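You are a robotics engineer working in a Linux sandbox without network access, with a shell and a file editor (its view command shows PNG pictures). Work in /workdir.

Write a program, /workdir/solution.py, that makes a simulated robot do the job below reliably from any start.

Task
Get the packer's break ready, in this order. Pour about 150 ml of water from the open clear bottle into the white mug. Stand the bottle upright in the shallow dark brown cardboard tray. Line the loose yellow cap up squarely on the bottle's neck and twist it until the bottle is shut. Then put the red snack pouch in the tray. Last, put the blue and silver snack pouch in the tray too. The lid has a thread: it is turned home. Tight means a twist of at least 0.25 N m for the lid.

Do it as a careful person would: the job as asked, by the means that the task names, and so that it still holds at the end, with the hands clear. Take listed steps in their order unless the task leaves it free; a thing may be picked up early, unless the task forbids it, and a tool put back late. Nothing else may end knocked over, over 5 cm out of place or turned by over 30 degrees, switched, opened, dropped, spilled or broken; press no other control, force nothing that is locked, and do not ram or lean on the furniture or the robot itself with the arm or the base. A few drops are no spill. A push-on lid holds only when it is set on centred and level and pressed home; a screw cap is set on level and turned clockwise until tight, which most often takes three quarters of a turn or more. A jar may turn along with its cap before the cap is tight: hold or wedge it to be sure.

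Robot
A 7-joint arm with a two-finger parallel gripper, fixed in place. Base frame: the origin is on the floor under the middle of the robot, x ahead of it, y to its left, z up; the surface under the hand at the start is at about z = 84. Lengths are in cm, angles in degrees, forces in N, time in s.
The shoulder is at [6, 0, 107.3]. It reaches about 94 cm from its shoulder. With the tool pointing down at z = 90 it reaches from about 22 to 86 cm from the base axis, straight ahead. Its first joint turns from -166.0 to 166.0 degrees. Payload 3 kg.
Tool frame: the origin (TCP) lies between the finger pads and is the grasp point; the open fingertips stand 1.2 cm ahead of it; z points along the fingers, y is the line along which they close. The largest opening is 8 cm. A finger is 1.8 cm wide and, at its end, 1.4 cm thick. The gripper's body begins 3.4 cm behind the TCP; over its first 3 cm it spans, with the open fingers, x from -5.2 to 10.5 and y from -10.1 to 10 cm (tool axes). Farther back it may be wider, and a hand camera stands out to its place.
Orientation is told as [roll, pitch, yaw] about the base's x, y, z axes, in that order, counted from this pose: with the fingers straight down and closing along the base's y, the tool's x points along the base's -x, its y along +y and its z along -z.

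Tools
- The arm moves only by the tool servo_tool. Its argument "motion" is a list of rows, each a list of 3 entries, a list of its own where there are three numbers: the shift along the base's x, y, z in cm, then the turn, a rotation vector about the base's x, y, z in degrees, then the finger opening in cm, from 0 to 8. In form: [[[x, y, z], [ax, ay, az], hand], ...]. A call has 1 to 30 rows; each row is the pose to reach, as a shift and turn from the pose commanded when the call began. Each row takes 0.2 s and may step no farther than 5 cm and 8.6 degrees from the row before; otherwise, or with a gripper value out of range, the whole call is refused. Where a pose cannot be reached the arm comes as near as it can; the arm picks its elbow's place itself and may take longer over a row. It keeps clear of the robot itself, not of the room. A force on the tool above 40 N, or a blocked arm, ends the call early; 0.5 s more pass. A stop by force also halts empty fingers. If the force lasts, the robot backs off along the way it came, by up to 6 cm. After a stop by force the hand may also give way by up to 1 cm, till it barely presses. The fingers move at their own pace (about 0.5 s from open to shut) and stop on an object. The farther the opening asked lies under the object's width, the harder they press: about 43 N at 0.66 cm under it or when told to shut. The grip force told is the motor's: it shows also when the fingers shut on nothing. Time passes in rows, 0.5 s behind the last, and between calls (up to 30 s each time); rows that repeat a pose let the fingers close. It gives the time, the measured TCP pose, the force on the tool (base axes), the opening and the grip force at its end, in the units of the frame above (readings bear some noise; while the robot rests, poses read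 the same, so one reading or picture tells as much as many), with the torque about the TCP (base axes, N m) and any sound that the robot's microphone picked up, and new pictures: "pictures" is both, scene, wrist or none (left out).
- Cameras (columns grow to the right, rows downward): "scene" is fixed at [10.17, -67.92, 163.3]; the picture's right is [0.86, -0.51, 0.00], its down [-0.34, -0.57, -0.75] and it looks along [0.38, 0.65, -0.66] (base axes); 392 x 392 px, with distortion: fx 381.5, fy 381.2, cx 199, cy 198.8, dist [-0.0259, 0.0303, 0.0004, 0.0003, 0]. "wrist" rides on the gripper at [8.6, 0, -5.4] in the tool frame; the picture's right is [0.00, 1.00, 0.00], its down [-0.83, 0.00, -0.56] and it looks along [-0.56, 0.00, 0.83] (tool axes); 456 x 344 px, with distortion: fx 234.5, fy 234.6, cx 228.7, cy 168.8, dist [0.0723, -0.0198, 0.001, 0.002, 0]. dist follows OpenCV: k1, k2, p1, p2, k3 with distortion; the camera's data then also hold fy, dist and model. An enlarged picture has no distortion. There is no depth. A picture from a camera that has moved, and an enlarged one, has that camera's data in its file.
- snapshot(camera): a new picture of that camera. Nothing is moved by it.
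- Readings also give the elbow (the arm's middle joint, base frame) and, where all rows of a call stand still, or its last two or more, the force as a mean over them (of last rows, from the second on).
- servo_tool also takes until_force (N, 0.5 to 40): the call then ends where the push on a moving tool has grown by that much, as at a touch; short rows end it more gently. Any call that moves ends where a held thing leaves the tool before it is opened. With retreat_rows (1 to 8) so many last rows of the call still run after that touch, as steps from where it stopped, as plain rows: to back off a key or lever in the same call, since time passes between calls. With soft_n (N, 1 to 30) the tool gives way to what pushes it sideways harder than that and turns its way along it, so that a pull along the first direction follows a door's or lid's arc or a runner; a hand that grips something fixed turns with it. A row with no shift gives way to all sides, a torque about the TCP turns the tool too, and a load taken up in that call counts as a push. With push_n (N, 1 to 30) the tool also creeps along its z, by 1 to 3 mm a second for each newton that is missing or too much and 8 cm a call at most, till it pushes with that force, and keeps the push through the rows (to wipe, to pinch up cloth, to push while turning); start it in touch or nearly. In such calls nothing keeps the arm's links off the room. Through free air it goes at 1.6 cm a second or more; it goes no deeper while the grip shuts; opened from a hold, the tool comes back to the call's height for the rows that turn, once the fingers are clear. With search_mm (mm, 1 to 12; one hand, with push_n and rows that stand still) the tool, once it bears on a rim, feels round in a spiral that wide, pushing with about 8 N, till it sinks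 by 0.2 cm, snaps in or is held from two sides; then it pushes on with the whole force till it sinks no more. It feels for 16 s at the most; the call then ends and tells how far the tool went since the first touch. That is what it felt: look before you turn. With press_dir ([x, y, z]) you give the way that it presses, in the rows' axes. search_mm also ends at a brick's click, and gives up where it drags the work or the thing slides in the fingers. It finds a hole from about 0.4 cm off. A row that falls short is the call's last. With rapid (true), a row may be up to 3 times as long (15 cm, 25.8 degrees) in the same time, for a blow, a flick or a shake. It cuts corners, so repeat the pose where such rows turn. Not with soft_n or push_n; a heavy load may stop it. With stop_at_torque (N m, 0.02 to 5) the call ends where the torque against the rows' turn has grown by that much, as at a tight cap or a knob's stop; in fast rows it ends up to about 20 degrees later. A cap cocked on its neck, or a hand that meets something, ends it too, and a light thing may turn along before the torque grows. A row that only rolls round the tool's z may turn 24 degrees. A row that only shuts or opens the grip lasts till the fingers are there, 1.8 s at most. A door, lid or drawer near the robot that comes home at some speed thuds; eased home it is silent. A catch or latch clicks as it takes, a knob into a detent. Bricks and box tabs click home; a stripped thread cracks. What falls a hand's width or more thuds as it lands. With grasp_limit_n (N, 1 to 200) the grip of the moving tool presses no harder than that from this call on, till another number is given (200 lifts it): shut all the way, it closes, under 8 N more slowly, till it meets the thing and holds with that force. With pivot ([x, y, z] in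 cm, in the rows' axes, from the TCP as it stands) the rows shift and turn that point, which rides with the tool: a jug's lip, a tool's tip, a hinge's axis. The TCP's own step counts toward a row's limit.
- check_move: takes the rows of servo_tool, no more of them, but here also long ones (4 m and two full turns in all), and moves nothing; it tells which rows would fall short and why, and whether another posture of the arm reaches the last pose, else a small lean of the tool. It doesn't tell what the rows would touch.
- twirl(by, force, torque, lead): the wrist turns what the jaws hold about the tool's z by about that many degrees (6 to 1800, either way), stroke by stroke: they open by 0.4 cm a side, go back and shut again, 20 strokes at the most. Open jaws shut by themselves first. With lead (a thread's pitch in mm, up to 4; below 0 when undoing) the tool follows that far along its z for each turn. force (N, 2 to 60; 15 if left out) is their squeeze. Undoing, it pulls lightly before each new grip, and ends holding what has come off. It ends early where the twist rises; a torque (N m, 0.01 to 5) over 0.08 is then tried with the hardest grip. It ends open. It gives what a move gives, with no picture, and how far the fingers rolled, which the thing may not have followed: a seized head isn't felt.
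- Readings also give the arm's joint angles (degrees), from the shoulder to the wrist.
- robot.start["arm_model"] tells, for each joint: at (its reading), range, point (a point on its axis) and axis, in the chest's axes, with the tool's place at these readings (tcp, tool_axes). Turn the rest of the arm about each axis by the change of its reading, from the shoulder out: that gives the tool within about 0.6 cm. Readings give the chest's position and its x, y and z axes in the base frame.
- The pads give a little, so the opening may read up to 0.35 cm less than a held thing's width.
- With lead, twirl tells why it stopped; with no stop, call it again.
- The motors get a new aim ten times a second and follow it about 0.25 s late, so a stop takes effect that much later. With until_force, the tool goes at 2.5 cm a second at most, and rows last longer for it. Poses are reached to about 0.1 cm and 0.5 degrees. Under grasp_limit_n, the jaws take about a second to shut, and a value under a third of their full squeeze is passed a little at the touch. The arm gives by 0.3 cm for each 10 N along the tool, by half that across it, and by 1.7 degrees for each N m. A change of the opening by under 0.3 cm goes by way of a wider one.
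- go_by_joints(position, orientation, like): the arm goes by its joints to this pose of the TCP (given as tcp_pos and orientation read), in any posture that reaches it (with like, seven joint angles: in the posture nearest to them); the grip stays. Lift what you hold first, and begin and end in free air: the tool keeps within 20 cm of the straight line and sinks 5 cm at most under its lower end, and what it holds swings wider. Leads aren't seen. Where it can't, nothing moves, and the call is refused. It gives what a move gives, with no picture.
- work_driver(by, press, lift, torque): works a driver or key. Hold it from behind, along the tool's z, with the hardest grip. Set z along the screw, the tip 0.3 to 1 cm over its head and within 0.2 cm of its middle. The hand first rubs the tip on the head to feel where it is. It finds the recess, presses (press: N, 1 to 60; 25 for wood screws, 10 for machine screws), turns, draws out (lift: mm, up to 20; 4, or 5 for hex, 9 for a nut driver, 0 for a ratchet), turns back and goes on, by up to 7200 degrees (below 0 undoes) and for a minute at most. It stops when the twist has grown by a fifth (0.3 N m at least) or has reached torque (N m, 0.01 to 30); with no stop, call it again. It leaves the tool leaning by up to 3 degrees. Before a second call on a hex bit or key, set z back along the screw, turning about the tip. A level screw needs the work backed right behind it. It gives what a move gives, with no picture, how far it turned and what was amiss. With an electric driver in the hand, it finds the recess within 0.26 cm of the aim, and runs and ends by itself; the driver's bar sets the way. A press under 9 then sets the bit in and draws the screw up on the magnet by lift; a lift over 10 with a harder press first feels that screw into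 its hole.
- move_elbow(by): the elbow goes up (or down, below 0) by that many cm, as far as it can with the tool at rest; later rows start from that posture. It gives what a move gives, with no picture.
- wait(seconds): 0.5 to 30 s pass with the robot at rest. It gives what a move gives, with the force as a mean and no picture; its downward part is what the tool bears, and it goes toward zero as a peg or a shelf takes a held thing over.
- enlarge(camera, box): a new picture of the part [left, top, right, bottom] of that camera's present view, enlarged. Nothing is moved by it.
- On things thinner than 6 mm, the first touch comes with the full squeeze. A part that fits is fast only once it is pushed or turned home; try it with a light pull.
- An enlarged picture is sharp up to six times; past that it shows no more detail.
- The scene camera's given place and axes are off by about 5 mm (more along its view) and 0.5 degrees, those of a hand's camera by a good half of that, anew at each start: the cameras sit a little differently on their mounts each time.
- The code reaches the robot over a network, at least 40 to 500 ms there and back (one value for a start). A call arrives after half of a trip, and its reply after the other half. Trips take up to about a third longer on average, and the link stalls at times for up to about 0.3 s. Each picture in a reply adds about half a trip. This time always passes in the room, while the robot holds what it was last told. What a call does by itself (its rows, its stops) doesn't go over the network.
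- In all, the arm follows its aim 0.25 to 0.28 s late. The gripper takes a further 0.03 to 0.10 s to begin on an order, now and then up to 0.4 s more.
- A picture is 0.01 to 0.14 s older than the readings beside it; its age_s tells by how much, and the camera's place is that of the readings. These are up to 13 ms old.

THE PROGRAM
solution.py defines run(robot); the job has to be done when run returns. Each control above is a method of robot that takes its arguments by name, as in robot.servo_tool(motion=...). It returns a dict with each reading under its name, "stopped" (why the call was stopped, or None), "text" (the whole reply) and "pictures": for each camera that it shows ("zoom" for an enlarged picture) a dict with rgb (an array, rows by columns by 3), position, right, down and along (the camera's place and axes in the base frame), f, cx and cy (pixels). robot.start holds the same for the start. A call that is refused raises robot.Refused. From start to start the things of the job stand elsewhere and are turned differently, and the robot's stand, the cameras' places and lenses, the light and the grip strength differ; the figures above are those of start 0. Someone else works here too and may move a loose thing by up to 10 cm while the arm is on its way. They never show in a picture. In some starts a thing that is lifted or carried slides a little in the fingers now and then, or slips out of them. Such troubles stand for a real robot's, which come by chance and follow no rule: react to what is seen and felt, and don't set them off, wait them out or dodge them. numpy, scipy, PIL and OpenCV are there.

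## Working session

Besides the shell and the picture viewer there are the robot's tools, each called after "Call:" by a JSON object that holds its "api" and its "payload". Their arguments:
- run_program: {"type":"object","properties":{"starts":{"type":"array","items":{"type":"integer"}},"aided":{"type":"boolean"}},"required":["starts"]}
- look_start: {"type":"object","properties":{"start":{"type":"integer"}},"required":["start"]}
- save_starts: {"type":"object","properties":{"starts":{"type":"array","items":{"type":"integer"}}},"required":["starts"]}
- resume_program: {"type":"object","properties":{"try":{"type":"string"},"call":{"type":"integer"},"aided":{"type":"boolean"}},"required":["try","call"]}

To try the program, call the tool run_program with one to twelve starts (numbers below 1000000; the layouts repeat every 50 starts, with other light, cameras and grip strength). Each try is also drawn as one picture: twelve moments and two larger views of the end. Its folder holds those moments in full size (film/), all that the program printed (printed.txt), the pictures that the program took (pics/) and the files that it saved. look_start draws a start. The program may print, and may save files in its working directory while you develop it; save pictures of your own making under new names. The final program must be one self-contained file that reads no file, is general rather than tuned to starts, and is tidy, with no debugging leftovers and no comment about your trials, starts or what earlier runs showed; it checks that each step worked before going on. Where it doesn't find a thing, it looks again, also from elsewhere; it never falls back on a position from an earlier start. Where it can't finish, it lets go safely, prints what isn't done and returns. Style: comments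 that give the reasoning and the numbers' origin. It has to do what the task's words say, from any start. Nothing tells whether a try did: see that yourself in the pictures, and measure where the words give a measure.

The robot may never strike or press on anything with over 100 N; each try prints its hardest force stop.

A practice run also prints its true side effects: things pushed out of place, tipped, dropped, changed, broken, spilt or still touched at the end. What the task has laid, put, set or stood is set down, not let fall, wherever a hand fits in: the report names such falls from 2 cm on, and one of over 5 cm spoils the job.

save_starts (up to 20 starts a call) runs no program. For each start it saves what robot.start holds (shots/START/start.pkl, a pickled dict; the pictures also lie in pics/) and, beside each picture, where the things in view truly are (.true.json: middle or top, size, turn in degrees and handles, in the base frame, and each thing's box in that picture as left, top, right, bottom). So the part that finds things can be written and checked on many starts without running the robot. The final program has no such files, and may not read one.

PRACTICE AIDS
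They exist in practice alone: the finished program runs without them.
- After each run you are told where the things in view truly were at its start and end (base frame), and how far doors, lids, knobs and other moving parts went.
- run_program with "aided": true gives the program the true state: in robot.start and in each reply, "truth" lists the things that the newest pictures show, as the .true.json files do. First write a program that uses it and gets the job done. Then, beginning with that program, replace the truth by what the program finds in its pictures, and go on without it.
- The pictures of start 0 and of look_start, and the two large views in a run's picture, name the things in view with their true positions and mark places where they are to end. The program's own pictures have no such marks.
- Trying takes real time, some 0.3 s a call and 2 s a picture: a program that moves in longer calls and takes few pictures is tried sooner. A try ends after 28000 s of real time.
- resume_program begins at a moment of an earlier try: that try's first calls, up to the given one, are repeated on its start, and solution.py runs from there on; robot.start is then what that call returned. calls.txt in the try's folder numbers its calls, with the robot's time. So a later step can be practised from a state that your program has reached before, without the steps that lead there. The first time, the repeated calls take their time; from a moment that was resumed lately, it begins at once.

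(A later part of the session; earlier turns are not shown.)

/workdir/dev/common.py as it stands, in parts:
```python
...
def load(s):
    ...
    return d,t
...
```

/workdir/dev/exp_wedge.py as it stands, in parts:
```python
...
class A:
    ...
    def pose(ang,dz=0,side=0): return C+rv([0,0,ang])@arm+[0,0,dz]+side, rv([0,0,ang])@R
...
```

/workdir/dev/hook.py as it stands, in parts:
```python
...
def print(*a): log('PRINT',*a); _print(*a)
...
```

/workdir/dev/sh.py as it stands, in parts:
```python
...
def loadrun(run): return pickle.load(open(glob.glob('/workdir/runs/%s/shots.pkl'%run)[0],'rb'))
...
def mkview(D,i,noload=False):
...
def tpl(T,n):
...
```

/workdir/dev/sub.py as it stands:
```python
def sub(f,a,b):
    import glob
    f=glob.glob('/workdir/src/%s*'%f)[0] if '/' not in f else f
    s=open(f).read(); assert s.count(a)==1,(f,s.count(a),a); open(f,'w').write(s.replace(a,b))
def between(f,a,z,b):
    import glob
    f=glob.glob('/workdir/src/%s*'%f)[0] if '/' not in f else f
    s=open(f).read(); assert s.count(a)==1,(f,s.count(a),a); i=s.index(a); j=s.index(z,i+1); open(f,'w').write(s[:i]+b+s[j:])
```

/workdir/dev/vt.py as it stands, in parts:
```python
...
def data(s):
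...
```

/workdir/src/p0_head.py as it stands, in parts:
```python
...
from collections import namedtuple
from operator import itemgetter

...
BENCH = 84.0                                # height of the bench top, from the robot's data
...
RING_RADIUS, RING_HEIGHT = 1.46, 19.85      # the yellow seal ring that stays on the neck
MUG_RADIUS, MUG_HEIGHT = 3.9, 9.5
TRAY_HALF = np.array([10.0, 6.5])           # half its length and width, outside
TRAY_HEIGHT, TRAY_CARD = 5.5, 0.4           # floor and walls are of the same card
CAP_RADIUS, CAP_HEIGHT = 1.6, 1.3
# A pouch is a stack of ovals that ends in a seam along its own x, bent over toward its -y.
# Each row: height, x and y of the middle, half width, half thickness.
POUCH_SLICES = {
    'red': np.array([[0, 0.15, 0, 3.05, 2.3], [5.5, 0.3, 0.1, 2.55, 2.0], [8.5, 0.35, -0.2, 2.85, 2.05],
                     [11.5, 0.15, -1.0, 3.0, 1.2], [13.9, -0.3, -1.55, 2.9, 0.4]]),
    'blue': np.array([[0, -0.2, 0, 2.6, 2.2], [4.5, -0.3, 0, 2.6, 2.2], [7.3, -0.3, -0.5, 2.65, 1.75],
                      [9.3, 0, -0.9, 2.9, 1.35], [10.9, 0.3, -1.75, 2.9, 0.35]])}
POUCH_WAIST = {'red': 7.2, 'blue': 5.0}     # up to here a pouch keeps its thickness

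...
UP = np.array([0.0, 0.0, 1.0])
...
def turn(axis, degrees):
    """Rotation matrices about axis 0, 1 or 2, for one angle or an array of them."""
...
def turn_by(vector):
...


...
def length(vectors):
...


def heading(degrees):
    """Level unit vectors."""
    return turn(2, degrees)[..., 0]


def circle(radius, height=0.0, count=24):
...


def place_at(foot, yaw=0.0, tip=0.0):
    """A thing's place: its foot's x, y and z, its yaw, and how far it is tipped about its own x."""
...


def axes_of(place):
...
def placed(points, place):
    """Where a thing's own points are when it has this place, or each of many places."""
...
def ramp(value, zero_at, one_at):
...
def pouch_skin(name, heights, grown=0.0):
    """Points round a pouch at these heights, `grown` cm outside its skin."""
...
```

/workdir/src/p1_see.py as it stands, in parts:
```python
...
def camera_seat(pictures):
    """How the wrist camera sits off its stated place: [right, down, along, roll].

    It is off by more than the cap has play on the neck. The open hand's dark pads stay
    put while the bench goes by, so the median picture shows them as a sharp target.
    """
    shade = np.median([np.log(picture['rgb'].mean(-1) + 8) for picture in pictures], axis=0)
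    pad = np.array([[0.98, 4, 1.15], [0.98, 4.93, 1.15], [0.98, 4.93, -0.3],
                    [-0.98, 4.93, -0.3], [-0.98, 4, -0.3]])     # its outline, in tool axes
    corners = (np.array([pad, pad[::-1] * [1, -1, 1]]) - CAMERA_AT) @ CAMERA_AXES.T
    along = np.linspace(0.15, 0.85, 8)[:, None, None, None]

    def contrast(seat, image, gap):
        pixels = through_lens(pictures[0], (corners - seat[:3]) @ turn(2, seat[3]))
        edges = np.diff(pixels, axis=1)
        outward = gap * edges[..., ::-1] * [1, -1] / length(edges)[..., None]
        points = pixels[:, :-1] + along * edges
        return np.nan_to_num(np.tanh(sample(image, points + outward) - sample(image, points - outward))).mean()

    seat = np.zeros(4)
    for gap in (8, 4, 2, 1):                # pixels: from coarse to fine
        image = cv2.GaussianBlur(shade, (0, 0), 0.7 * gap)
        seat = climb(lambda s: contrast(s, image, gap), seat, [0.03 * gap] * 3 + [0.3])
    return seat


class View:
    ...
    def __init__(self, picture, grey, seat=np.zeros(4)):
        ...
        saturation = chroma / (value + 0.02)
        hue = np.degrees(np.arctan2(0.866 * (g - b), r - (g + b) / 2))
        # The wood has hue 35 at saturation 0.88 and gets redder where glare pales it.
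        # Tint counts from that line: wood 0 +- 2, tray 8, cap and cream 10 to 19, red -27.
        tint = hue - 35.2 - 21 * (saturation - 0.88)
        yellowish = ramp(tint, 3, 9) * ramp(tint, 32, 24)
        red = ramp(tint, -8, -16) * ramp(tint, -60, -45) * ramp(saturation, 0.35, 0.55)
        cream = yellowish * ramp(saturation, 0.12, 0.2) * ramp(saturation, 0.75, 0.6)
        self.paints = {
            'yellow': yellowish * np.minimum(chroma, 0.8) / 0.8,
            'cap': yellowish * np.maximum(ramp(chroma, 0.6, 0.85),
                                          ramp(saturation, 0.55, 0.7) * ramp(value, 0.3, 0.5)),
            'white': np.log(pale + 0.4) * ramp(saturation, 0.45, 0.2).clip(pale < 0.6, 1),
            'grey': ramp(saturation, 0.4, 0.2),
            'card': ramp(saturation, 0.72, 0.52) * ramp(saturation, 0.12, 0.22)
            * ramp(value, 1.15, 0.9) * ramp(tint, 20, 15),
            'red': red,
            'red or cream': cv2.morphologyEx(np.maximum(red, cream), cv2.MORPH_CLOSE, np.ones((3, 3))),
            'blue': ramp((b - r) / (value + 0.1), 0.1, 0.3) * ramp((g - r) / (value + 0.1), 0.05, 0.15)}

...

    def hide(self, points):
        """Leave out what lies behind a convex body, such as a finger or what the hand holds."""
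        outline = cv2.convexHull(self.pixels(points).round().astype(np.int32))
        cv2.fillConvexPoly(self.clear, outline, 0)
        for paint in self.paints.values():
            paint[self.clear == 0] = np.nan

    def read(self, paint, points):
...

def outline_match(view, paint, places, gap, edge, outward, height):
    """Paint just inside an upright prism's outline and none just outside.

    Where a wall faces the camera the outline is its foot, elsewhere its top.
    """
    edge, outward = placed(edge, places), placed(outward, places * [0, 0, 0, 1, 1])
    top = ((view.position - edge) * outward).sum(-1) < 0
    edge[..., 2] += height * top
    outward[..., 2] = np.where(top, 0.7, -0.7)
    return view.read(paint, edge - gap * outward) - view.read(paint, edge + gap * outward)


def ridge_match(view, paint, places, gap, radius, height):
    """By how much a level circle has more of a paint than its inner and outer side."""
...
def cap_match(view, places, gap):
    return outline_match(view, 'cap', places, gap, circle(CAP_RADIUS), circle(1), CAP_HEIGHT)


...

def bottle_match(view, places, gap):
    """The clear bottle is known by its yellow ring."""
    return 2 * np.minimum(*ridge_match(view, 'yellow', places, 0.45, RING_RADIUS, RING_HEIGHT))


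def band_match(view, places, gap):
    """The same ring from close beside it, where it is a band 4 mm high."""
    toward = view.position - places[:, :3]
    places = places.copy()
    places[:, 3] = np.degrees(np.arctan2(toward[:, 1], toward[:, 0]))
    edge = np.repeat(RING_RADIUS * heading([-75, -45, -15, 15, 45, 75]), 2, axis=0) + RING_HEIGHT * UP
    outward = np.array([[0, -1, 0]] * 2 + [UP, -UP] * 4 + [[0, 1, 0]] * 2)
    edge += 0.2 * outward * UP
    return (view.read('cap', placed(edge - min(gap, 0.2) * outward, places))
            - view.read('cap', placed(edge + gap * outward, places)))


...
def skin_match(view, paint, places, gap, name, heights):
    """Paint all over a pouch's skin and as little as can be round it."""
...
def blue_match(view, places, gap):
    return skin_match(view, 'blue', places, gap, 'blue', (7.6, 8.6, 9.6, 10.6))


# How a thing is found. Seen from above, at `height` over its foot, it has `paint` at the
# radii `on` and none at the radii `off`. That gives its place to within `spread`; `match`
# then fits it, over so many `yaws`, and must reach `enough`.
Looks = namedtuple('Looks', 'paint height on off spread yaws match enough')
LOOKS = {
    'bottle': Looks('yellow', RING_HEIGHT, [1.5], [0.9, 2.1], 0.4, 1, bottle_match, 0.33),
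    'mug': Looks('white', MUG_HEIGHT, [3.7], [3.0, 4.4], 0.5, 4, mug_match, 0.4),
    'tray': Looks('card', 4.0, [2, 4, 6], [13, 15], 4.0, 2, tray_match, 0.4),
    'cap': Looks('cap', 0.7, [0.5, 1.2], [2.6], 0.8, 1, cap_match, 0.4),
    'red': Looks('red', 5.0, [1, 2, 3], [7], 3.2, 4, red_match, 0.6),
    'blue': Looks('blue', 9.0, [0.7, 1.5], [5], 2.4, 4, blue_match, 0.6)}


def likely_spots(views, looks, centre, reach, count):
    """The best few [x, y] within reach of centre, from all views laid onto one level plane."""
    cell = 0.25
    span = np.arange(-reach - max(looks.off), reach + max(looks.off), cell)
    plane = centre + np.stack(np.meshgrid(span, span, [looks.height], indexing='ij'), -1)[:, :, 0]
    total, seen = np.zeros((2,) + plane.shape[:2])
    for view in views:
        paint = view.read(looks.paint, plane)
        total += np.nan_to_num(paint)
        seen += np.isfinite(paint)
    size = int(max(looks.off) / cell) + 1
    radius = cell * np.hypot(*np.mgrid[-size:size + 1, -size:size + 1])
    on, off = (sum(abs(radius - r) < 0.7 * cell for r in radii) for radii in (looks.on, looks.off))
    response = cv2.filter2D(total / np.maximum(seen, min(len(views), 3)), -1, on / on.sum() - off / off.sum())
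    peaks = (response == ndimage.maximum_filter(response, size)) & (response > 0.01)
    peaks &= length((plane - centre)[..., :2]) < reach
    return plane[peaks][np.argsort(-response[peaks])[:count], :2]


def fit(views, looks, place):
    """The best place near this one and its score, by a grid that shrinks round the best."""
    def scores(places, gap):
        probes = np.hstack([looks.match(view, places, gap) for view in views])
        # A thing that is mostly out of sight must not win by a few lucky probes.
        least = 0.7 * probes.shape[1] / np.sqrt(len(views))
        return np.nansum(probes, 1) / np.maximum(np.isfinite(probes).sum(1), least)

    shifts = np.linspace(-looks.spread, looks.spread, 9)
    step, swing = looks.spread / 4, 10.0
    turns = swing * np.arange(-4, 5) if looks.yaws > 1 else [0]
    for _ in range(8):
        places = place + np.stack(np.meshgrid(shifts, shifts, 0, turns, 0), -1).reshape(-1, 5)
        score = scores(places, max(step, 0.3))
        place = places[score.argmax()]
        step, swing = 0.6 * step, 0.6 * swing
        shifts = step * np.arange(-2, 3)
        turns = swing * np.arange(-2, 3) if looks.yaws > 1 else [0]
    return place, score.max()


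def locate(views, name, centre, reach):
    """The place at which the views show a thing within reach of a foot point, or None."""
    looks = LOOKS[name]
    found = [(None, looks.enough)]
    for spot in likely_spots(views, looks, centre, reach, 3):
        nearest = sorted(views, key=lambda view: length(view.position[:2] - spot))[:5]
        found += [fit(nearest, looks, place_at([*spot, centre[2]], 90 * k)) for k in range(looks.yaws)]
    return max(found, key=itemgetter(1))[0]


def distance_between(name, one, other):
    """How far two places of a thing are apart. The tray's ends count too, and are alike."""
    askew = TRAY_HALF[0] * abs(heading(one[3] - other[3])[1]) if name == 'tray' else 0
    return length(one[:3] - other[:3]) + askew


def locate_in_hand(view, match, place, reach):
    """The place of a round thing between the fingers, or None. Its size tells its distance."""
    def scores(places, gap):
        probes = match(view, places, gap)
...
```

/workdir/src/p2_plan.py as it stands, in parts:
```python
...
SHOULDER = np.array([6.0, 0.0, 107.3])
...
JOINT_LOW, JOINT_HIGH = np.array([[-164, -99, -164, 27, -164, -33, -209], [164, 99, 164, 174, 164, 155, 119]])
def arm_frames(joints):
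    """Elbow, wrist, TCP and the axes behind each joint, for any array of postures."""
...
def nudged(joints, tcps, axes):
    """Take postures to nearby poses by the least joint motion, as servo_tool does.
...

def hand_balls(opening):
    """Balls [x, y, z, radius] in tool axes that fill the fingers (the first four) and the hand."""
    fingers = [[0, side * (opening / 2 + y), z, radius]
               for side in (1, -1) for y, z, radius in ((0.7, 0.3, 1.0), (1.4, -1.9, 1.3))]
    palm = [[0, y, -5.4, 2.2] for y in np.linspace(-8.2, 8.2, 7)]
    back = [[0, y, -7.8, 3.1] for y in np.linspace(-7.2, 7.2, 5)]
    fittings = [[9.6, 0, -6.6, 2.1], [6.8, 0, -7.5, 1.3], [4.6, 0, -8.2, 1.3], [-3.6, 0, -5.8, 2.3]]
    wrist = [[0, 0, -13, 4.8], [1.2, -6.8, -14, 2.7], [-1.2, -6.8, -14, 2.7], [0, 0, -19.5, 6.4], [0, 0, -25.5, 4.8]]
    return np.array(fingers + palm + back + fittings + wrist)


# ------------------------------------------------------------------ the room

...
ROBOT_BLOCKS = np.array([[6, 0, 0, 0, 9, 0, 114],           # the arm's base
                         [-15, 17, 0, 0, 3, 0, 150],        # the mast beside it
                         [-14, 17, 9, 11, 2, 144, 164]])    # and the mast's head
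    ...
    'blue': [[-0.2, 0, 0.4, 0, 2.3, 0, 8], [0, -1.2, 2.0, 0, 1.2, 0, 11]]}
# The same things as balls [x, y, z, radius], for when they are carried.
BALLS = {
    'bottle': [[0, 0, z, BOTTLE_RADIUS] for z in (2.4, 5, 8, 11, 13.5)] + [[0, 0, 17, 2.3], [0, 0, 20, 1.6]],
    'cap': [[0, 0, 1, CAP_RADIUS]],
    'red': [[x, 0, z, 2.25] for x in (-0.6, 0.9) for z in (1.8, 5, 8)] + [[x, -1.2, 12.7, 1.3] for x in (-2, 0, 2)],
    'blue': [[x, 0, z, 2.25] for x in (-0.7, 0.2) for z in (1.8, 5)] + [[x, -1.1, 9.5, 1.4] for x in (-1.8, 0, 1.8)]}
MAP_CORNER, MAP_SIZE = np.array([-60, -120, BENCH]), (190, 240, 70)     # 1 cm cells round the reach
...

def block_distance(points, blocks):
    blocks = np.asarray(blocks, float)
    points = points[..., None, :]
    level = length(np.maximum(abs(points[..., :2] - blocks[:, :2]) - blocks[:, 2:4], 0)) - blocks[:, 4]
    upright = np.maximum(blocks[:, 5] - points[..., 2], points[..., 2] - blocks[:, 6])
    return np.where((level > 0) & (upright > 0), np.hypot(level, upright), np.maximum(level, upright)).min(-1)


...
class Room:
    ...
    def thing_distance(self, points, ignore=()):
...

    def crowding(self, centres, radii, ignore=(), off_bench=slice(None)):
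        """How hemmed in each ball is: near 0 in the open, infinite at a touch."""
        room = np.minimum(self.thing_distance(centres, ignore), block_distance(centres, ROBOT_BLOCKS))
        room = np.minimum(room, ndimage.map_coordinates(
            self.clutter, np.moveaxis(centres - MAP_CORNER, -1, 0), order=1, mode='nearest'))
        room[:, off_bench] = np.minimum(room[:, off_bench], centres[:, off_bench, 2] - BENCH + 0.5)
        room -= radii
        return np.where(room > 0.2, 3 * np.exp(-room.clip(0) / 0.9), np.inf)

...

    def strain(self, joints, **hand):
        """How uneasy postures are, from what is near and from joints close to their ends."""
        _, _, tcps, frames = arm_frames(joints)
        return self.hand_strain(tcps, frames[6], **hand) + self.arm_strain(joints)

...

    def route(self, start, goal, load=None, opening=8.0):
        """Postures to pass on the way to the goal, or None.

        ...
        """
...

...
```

View /workdir/dev/t.png

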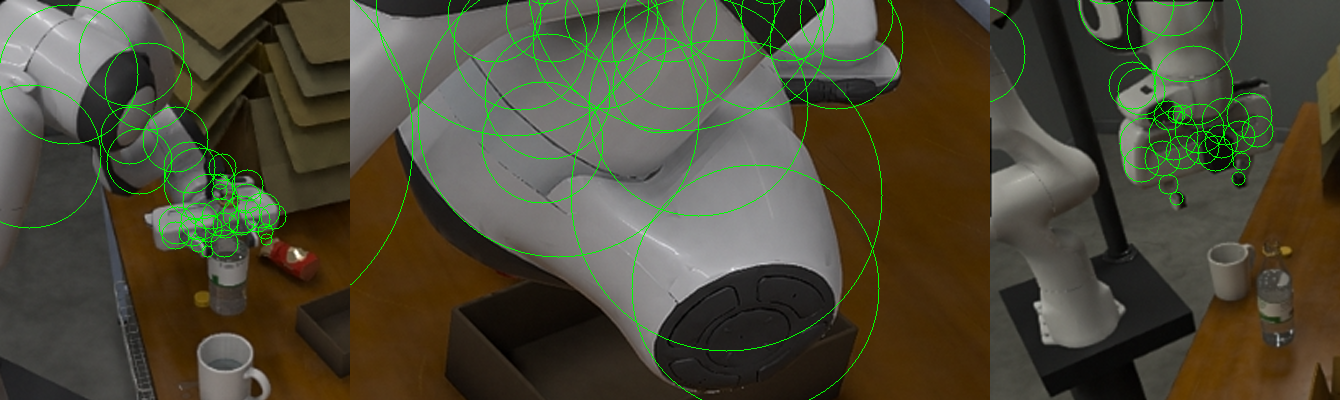

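```bash
cd /workdir/dev; python3 - <<'EOF'
from sub import *
# ---------------- p2
sub('p2',"""    fittings = [[9.6, 0, -6.6, 2.1], [6.8, 0, -7.5, 1.3], [4.6, 0, -8.2, 1.3], [-3.6, 0, -5.8, 2.3]]
""","""    fittings = [[9.6, 0, -6.6, 2.1], [6.8, 0, -7.5, 1.3], [4.6, 0, -8.2, 1.3], [-3.6, 0, -5.8, 2.3], [0, 7, -11, 1.8]]
""")
between('p2','def hand_balls','# ------------------------------------------------------------------ the room','')
between('p2','def block_distance','    blocks = np.asarray','''def hand_body(tcps, axes, load):
    """Centres and radii of the balls that fill the hand and its load, for each pose."""
    balls = HAND_BALLS
    if load:
        carried = np.array(BALLS[load.name])
        balls = np.vstack([balls, np.c_[load.foot + carried[:, :3] @ load.axes.T, carried[:, 3]]])
    return tcps[:, None] + balls[:, :3] @ np.swapaxes(axes, 1, 2), balls[:, 3]


def arm_body(joints):
    """The same for the arm. The forearm is thick at both ends and bows out to one side before the wrist."""
    elbow, wrist, _, frames = arm_frames(joints)
    along, aside = frames[4][..., 2], frames[4][..., 1]
    centres, radii = zip((elbow, 8), (elbow + 0.3 * (SHOULDER - elbow), 8), (wrist - 1.5 * aside, 6),
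                         (wrist + 7 * aside, 5.5), (wrist - 10 * along + 6 * aside, 4.5),
                         (wrist - 20 * along, 6), (wrist - 29 * along, 6.5))
    return np.stack(centres, axis=1), np.array(radii)


def crowding(gaps):
    """How hemmed in a ball is: near 0 in the open, infinite at a touch."""
    return np.where(gaps > 0.2, 3 * np.exp(-gaps.clip(0) / 0.9), np.inf)


def block_distance(points, blocks):
''')
sub('p2','''# The same things as balls''','''# Balls [x, y, z, radius] in tool axes: open fingers, palm, back, camera and plugs, wrist.
HAND_BALLS = np.array(
    [[0, side * y, z, radius] for side in (1, -1) for y, z, radius in ((4.7, 0.3, 1.0), (5.4, -1.9, 1.3))]
    + [[0, y, -5.4, 2.2] for y in np.linspace(-8.2, 8.2, 7)]
    + [[0, y, -7.8, 3.1] for y in np.linspace(-7.2, 7.2, 5)]
    + [[9.6, 0, -6.6, 2.1], [6.8, 0, -7.5, 1.3], [4.6, 0, -8.2, 1.3], [-3.6, 0, -5.8, 2.3], [0, 7, -11, 1.8]]
    + [[0, 0, -13, 4.8], [1.2, -6.8, -14, 2.7], [-1.2, -6.8, -14, 2.7], [0, 0, -19.5, 6], [0, 0, -25.5, 4.8]])
# The things as balls''')
between('p2','    def crowding(self','    def strain(','''    def gaps(self, centres, radii, ignore=(), off_bench=slice(None)):
        """How far each ball is from anything."""
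        distance = np.minimum(self.thing_distance(centres, ignore), block_distance(centres, ROBOT_BLOCKS))
        distance = np.minimum(distance, ndimage.map_coordinates(
            self.clutter, np.moveaxis(centres - MAP_CORNER, -1, 0), order=1, mode='nearest'))
        distance[:, off_bench] = np.minimum(distance[:, off_bench], centres[:, off_bench, 2] - BENCH + 0.5)
        return distance - radii

    def hand_strain(self, tcps, axes, load=None, ignore=()):
        """Fingers and load may come down to the bench, and a graze by the load does the least harm."""
        own = len(HAND_BALLS)
        strains = crowding(self.gaps(*hand_body(tcps, axes, load), ignore, off_bench=slice(4, own)))
        return strains[:, :own].sum(1) + strains[:, own:].sum(1) / 2

    def arm_strain(self, joints):
        play = np.minimum(joints - JOINT_LOW, JOINT_HIGH - joints)
        near_ends = np.where((play > 6).all(1), 3 * np.exp(-play.clip(0) / 10).sum(1), np.inf)
        return near_ends + crowding(self.gaps(*arm_body(joints))).sum(1)

''')
s=open('../src/p2_plan.py').read(); s=s[:s.index('    def route(')]+'''    def route(self, start, goal, load):
        """Postures to pass on the way to the goal, or None.

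        The straight way of the joints is arched higher and higher, and bent so that the bottle
        stays upright. Each part keeps a hand's breadth from things if it can, or as much as it
        has at the ends, since the arm follows such a way only to a few degrees.
        """
        def up_of(frame):
            return frame @ load.axes[:, 2] if load and load.name == 'bottle' else np.tile(UP, (len(frame), 1))

        def gaps_at(joints):
            _, _, tcps, frames = arm_frames(joints)
            return np.hstack([self.gaps(*hand_body(tcps, frames[6], load)), self.gaps(*arm_body(joints))])

        def clear(a, b, margin):
            joints = np.linspace(a, b, int(abs(b - a).max() / 2.5) + 2)[1:]
            return ((JOINT_LOW < b).all() and (b < JOINT_HIGH).all()
                    and up_of(arm_frames(joints)[3][6])[:, 2].min() > np.cos(np.radians(15))
                    and (gaps_at(joints) > np.minimum(at_ends - abs(at_ends) / 4, margin)).all())

        at_ends = gaps_at(np.array([start, goal])).min(0)
        share = np.linspace(0, 1, 11)
        for margin, arch in product((6, 3, 1.5), (0, 4, 8, 14, 22, 32)):
            joints = start + share[:, None] * (goal - start)
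            _, _, tcps, frames = arm_frames(joints)
            heights = np.interp(share, (0, 1), tcps[[0, -1], 2]) + arch * np.sin(np.pi * share).clip(0) ** 0.5
            rise = np.maximum(heights - tcps[:, 2], 0)[:, None] * UP
            for part in (0.25, 0.5, 0.75, 1):
                joints, _ = nudged(joints, tcps + part * rise, turn_by(part * righting(up_of(frames[6]))) @ frames[6])
            joints[0], joints[-1] = start, goal
            stops = [0]
            while stops[-1] is not None and stops[-1] < 10:
                here = stops[-1]
                stops.append(next((k for k in range(10, here, -1) if clear(joints[here], joints[k], margin)), None))
            if stops[-1]:
                return joints[stops[1:]]
        return None
'''
open('../src/p2_plan.py','w').write(s)
sub('p0','from operator','from itertools import product\nfrom operator')
sub('p0','def heading(','''def righting(up):
    """The rotation vector that makes a unit vector point straight up."""
    axis = np.cross(up, UP)
    return axis * (np.degrees(np.arctan2(length(axis), up[..., 2])) / (length(axis) + 1e-9))[..., None]


def heading(''')
sub('p0',"CAP_RADIUS, CAP_HEIGHT = 1.6, 1.3\n","CAP_RADIUS, CAP_HEIGHT = 1.6, 1.3\nCAP_BEVEL = 0.22                            # its rounded top edge looks that much smaller\n")
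sub('p0',"POUCH_WAIST =","LYING = 2.3                                 # height of a lying pouch's axis\nPOUCH_WAIST =")
# ---------------- p1
sub('p1','''np.array([[0.98, 4, 1.15], [0.98, 4.93, 1.15], [0.98, 4.93, -0.3],
                    [-0.98, 4.93, -0.3], [-0.98, 4, -0.3]])     #''','''np.array([[0.9, 4, 1.1], [0.9, 4.93, 1.1], [0.9, 4.93, -0.35],
                    [-1.06, 4.93, -0.35], [-1.06, 4, -0.35]])   #''')
sub('p1',"ramp(saturation, 0.55, 0.7) * ramp(value, 0.3, 0.5)","ramp(saturation, 0.55, 0.7) * ramp(value, 0.12, 0.25)")
sub('p1','def outline_match(view, paint, places, gap, edge, outward, height):','def outline_match(view, paint, places, gap, edge, outward, height, bevel=0.0):')
sub('p1','    edge[..., 2] += height * top\n','    edge += top[..., None] * (height * UP - bevel * outward)\n')
sub('p1','circle(1), CAP_HEIGHT)','circle(1), CAP_HEIGHT, CAP_BEVEL)')
between('p1','def bottle_match','    places = places.copy()','''def bottle_match(view, places, gap):
    """The clear bottle is known by its yellow ring. From close beside it, that is a band 4 mm high."""
    toward = view.position - places[:, :3] - RING_HEIGHT * UP
    if toward[:, 2].mean() > 5:
        return 2 * np.minimum(*ridge_match(view, 'yellow', places, 0.45, RING_RADIUS, RING_HEIGHT))
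''')
sub('p1',"""            'blue': ramp((b - r) / (value + 0.1), 0.1, 0.3) * ramp((g - r) / (value + 0.1), 0.05, 0.15)}""",
"""            'blue': blue,
            'blue or silver': np.maximum(blue, ramp(saturation, 0.55, 0.35))}""")
sub('p1',"        self.paints = {","        blue = ramp((b - r) / (value + 0.1), 0.1, 0.3) * ramp((g - r) / (value + 0.1), 0.05, 0.15)\n        self.paints = {")
sub('p1',"""    return skin_match(view, 'blue', places, gap, 'blue', (7.6, 8.6, 9.6, 10.6))""",
"""    body = view.read('blue or silver', placed(pouch_skin('blue', (1, 4), -0.5), places))
    return np.hstack([skin_match(view, 'blue', places, gap, 'blue', (7.6, 8.6, 9.6, 10.6)), body])""")
between('p1','# How a thing is found','def likely_spots','''# How a thing is found. Seen from above, at `height` over its foot, it has `paint` at the
# radii `on` and none at the radii `off`. That gives its place to within `spread`; `match`,
# whose model is good to `gap`, then fits it from so many `yaws` and must reach `enough`.
Looks = namedtuple('Looks', 'paint height on off spread match gap yaws enough')
LOOKS = {
    'bottle': Looks('yellow', RING_HEIGHT, [1.5], [0.9, 2.1], 0.4, bottle_match, 0.1, 1, 0.33),
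    'mug': Looks('white', MUG_HEIGHT, [3.7], [3.0, 4.4], 0.5, mug_match, 0.3, 4, 0.4),
    'tray': Looks('card', 4.0, [2, 4, 6], [13, 15], 4.0, tray_match, 0.3, 2, 0.45),
    'cap': Looks('cap', 0.7, [0.5, 1.2], [2.6], 0.8, cap_match, 0.1, 1, 0.4),
    'red': Looks('red', 5.0, [1, 2, 3], [7], 3.2, red_match, 0.3, 4, 0.6),
    'blue': Looks('blue', 9.0, [0.7, 1.5], [5], 2.4, blue_match, 0.3, 4, 0.65)}


''')
between('p1','    for _ in range(8):\n        places = place +','def distance_between','''    for _ in range(8):
        places = place + np.stack(np.meshgrid(shifts, shifts, 0, turns, 0), -1).reshape(-1, 5)
        # A lying pouch is turned about its painted part, not about its foot.
        places[:, :3] += looks.height * (axes_of(place) - axes_of(places))[..., 2]
        score = scores(places, max(step, looks.gap))
        place = places[score.argmax()]
        step, swing = 0.6 * step, 0.6 * swing
        shifts = step * np.arange(-2, 3)
        turns = swing * np.arange(-2, 3) if looks.yaws > 1 else [0]
    return place, score.max()


def locate(views, name, near, reach):
    """The place at which the views show a thing within reach of another place, or None."""
    looks = LOOKS[name]
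    floor = near[2] - LYING * bool(near[4])
    found = [(None, looks.enough)]
    for spot in [near[:2], *likely_spots(views, looks, np.array([*near[:2], floor]), reach, 3)]:
        nearest = sorted(views, key=lambda view: length(view.position[:2] - spot))[:5]
        for k, tip in product(range(looks.yaws), (0, 90, -90) if name in POUCH_SLICES else [0]):
            guess = place_at([*spot, floor + LYING * bool(tip)], 90 * k, tip)
            guess[:2] -= looks.height * axes_of(guess)[:2, 2]
            found.append(fit(nearest, looks, guess))
            if found[-1][1] < looks.enough / 2:     # nothing like it is here
                break
    return max(found, key=itemgetter(1))[0]


''')
s=open('../src/p1_see.py').read(); s=s[:s.index('def distance_between')]+'''def distance_between(name, one, other):
    """How far two places of a thing are apart. A tray's or pouch's ends count too, and are alike."""
    half_length = {'tray': TRAY_HALF[0], 'red': 1.5, 'blue': 1.5}.get(name, 0)
    return length(one[:3] - other[:3]) + half_length * abs(heading(one[3] - other[3])[1])
'''
open('../src/p1_see.py','w').write(s)
EOF
cat > t14.py <<'EOF'
from sh import *
import vt,time
def e(n,p,t,V):
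    if p is None: return 'none'
    d=p-t; m=180 if n=='tray' else 360
    return '%5.2f %5.2f %4d t%d (%.2f)'%(d[0],d[1],0 if n in('cap','bottle') else (d[3]+m/2)%m-m/2,p[4],fit(sorted(V,key=lambda v:length(v.position[:2]-p[:2]))[:5],LOOKS[n],p)[1])
for s in [0,16,19,32,34]:
    arc,close,sc,T=vt.data(s)
    for n in sys.argv[1:]:
        t=time.time(); V=[v for k,v in close if k==n]
        print(s,n,e(n,locate(arc,n,place_at([31,0,84]),100),T[n],arc),'%.0fs'%(time.time()-t),'|',e(n,locate(V,n,T[n]+[1,1,0,0,0],12),T[n],V))
EOF
python3 t14.py cap red blue | sort -k2,2 -s; cat > t15.py <<'EOF'
from sh import *
D=loadrun('017_start30'); D['seat']=camera_seat([s['pic'] for s in D['shots'][:15]]); print(D['seat'])
for i in (49,54,58,61,64):
    V=[mkview(D,i-1),mkview(D,i)]; p=locate(V,'red',D['shots'][i]['places']['red'],13); print(i,p,placed(np.array([[0,0,7.]]),p),fit(V,LOOKS['red'],p)[1].round(2))
for run,i,az in (('017_start0',32,15),('017_start10',62,30),('017_start2',53,30),('017_start30',38,-75)):
    D=loadrun(run); D['seat']=camera_seat([s['pic'] for s in D['shots'][:15]]); T=D['shots'][i]['T']; c=np.array([*T['cap']['centre'],0,0])-[0,0,.65,0,0]; b=np.array([*T['bottle']['centre'][:2],84.4,0,0]); v=mkview(D,i)
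    pc,sc=fit([v],LOOKS['cap'],c+[.2,.1,0,0,0]); pb,sb=fit([v],LOOKS['bottle'],b); 
    c0=tpl(D['shots'][i-2]['T'],'cap'); p0,s0=fit([mkview(D,i-2)],LOOKS['cap'],c0+[.2,.1,0,0,0])
    print(run,D['seat'],'cap',(pc-c)[:3]@turn(2,az),sc.round(2),'ring',(pb-b)[:3]@turn(2,az),sb.round(2),'bench',(p0-c0)[:2],s0.round(2))
    i={'0':17,'10':47,'2':32,'30':17}[run[9:]]; b=tpl(D['shots'][i]['T'],'bottle'); p,s=fit([mkview(D,i)],LOOKS['bottle'],b+[.2,.1,0,0,0]); print('   band',(p-b)[:2],s.round(2))
EOF
python3 t15.py
```

```text
0 blue -0.14 -0.05   -1 t0 (1.15) 3s |  0.30 -0.04    9 t0 (1.11)
16 blue -0.03  0.22   -1 t0 (1.18) 5s | -0.16  0.07   -6 t0 (1.23)
19 blue  0.14 -0.15    0 t0 (1.22) 3s | -0.00 -0.05    1 t0 (1.26)
32 blue -0.09 -0.05    0 t0 (1.12) 5s | -0.00  0.13   -5 t0 (1.17)
34 blue -0.19  0.30    0 t0 (1.12) 3s | -0.13  0.12   -1 t0 (1.19)
0 cap none 1s | none
16 cap -0.48  0.07    0 t0 (0.44) 1s | none
19 cap none 1s | none
32 cap -0.18 -0.07    0 t0 (0.44) 1s | none
34 cap none 1s | none
0 red -0.01  0.31 -149 t0 (0.64) 2s | none
16 red -0.07  0.21   -1 t0 (0.86) 5s | -0.05  0.39   -4 t0 (0.91)
19 red none 3s | none
32 red  0.03  0.24  -11 t0 (0.78) 2s |  0.13  0.22  -11 t0 (0.89)
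34 red -0.18  0.34   -6 t0 (0.81) 2s |  0.02  0.18   -6 t0 (0.89)
[ 0.1   0.17 -0.18  0.15]
49 [ 29.31  58.87  86.3  239.5   90.  ] [[23.28 62.42 86.3 ]] 0.78
54 [ 29.51  58.63  86.3  239.2   90.  ] [[23.5  62.22 86.3 ]] 0.82
58 [ 29.61  58.53  86.3  239.2   90.  ] [[23.6  62.11 86.3 ]] 0.85
61 [ 29.62  58.61  86.3  239.2   90.  ] [[23.6 62.2 86.3]] 0.85
64 [ 29.64  58.57  86.3  239.02  90.  ] [[23.64 62.17 86.3 ]] 0.84
017_start0 [ 0.06 -0.16 -0.31 -0.28] cap [-0.03  0.32  0.  ] 0.42 ring [ 0.04 -0.05  0.  ] 1.5 bench [-0.05 -0.02] 0.87
   band [-0.09 -0.17] 0.94
017_start10 [ 0.1  -0.03  0.14  0.08] cap [0.1  0.03 0.  ] 0.57 ring [0.04 0.04 0.  ] 1.51 bench [0.   0.15] 0.87
   band [ 0.11 -0.15] 0.85
017_start2 [-0.08 -0.16  0.6   0.47] cap [ 0.05 -0.18  0.  ] 0.58 ring [-0.   -0.09  0.  ] 1.58 bench [0.07 0.04] 0.85
   band [ 0.06 -0.21] 0.92
017_start30 [ 0.1   0.17 -0.18  0.15] cap [0.11 0.02 0.  ] 0.83 ring [ 0.05 -0.02  0.  ] 1.19 bench [0.1  0.01] 0.81
   band [-0.36 -0.05] 0.85
```

```bash
cd /workdir/dev; python3 - <<'EOF'
from sub import *
between('p1','def fit(','    shifts = np.linspace(-looks','''def agreement(views, looks, places, gap=0.0):
    """How well the views agree with each place. Probes keep at least 1.2 pixels from an edge."""
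    probes = np.hstack([looks.match(view, places, max(gap, looks.gap, length(view.position - places[0, :3]) / 200))
                        for view in views])
    # A thing that is mostly out of sight must not win by a few lucky probes.
    least = 0.6 * probes.shape[1] / np.sqrt(len(views))
    return np.nansum(probes, 1) / np.maximum(np.isfinite(probes).sum(1), least)


def fit(views, looks, place):
    """The best place near this one and its score, by a grid that shrinks round the best."""
''')
sub('p1','scores(places, max(step, looks.gap))','agreement(views, looks, places, step)')
sub('p1','length(view.position - places[0, :3]) / 200))\n                        for','1.2 * view.pixel_size(places[0, :3])))\n                        for')
sub('p1','    def hide(self','''    def pixel_size(self, point):
        return length(point - self.position) / self.picture['f']

    def hide(self''')
sub('p1',"""            if found[-1][1] < looks.enough / 2:     # nothing like it is here
""","""            if k == tip == 0 and found[-1][1] < looks.enough / 2:       # nothing like it is here
""")
EOF
python3 t14.py cap red | sort -k2,2 -s; cat > t15.py <<'EOF'
from sh import *
ims=[]
for run,i,az in (('017_start0',32,15),('017_start10',62,30),('017_start2',53,30),('017_start30',38,-75)):
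    D=loadrun(run); D['seat']=camera_seat([s['pic'] for s in D['shots'][:15]]); T=D['shots'][i]['T']; c=np.array([*T['cap']['centre'],0,0])-[0,0,.65,0,0]; v=mkview(D,i)
    o=np.linspace(-1,1,201); sc=agreement([v],LOOKS['cap'],c+o[:,None]*[*heading(az),0,0]); print(run,o[sc.argmax()].round(2),sc.max().round(2),np.isfinite(cap_match(v,c[None],.1)).mean().round(2),cap_match(v,c[None]+o[sc.argmax()]*np.array([*heading(az),0,0]),.1))
D=loadrun('017_start30'); D['seat']=camera_seat([s['pic'] for s in D['shots'][:15]])
for i in range(40,46):
    T=D['shots'][i]['T']; c=np.array([*T['cap']['centre'],0,0])-[0,0,.65,0,0]; p,s=fit([mkview(D,i)],LOOKS['cap'],c+[.3,.3,0,0,0]); print((p-c)[:3]@turn(2,-75),s.round(2))
EOF
python3 t15.py
```

```text
0 cap -0.32  0.03    0 t0 (0.83) 1s | -0.42 -0.12    0 t0 (0.66)
16 cap -0.46  0.11    0 t0 (0.97) 1s | -0.20  0.01    0 t0 (0.68)
19 cap  0.26 -0.21    0 t0 (0.82) 1s |  0.04 -0.33    0 t0 (0.69)
32 cap -0.18 -0.06    0 t0 (0.96) 1s | -0.24 -0.14    0 t0 (0.69)
34 cap -0.33  0.09    0 t0 (0.90) 1s | -0.35 -0.08    0 t0 (0.67)
0 red -0.21 -0.02   -9 t0 (0.83) 4s | -0.10  0.05  -11 t0 (0.91)
16 red -0.10  0.19    0 t0 (0.92) 8s | -0.05  0.39   -4 t0 (0.91)
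19 red -0.02 -0.26    1 t0 (0.86) 8s | -0.05 -0.20   -5 t0 (0.81)
32 red  0.05 -0.04    0 t0 (0.84) 4s |  0.09  0.03   -1 t0 (0.89)
34 red -0.19  0.34   -6 t0 (0.86) 5s |  0.01  0.17   -6 t0 (0.89)
017_start0 0.06 0.43 0.58 [[0.05 0.06 0.4  0.23 0.04  nan  nan  nan  nan  nan 0.63 0.92 0.8  1.   1.   0.67 0.43  nan  nan  nan  nan  nan 0.   0.  ]]
017_start10 0.08 0.65 0.58 [[0.62 0.56 0.64 0.42 0.49 0.2   nan  nan  nan  nan  nan 0.75 0.87 0.82 0.99 0.92 0.65 0.77  nan  nan  nan  nan  nan 0.66]]
017_start2 0.08 0.64 0.58 [[0.75 0.85 0.5  0.19 0.04 0.08  nan  nan  nan  nan  nan 0.98 0.93 0.96 0.95 1.   0.73 0.63  nan  nan  nan  nan  nan 0.65]]
017_start30 0.08 0.97 0.58 [[nan nan nan nan  1.  1.  1.  1.  1.  1.  1. nan nan nan nan nan  1.  1.  1.  1.  1.  1.  1. nan]]
[0.16 0.05 0.  ] 0.84
[ 0.15 -0.03  0.  ] 0.76
[0.12 0.   0.  ] 0.8
[0.12 0.05 0.  ] 0.81
[0.15 0.01 0.  ] 0.82
[0.09 0.04 0.  ] 0.79
```

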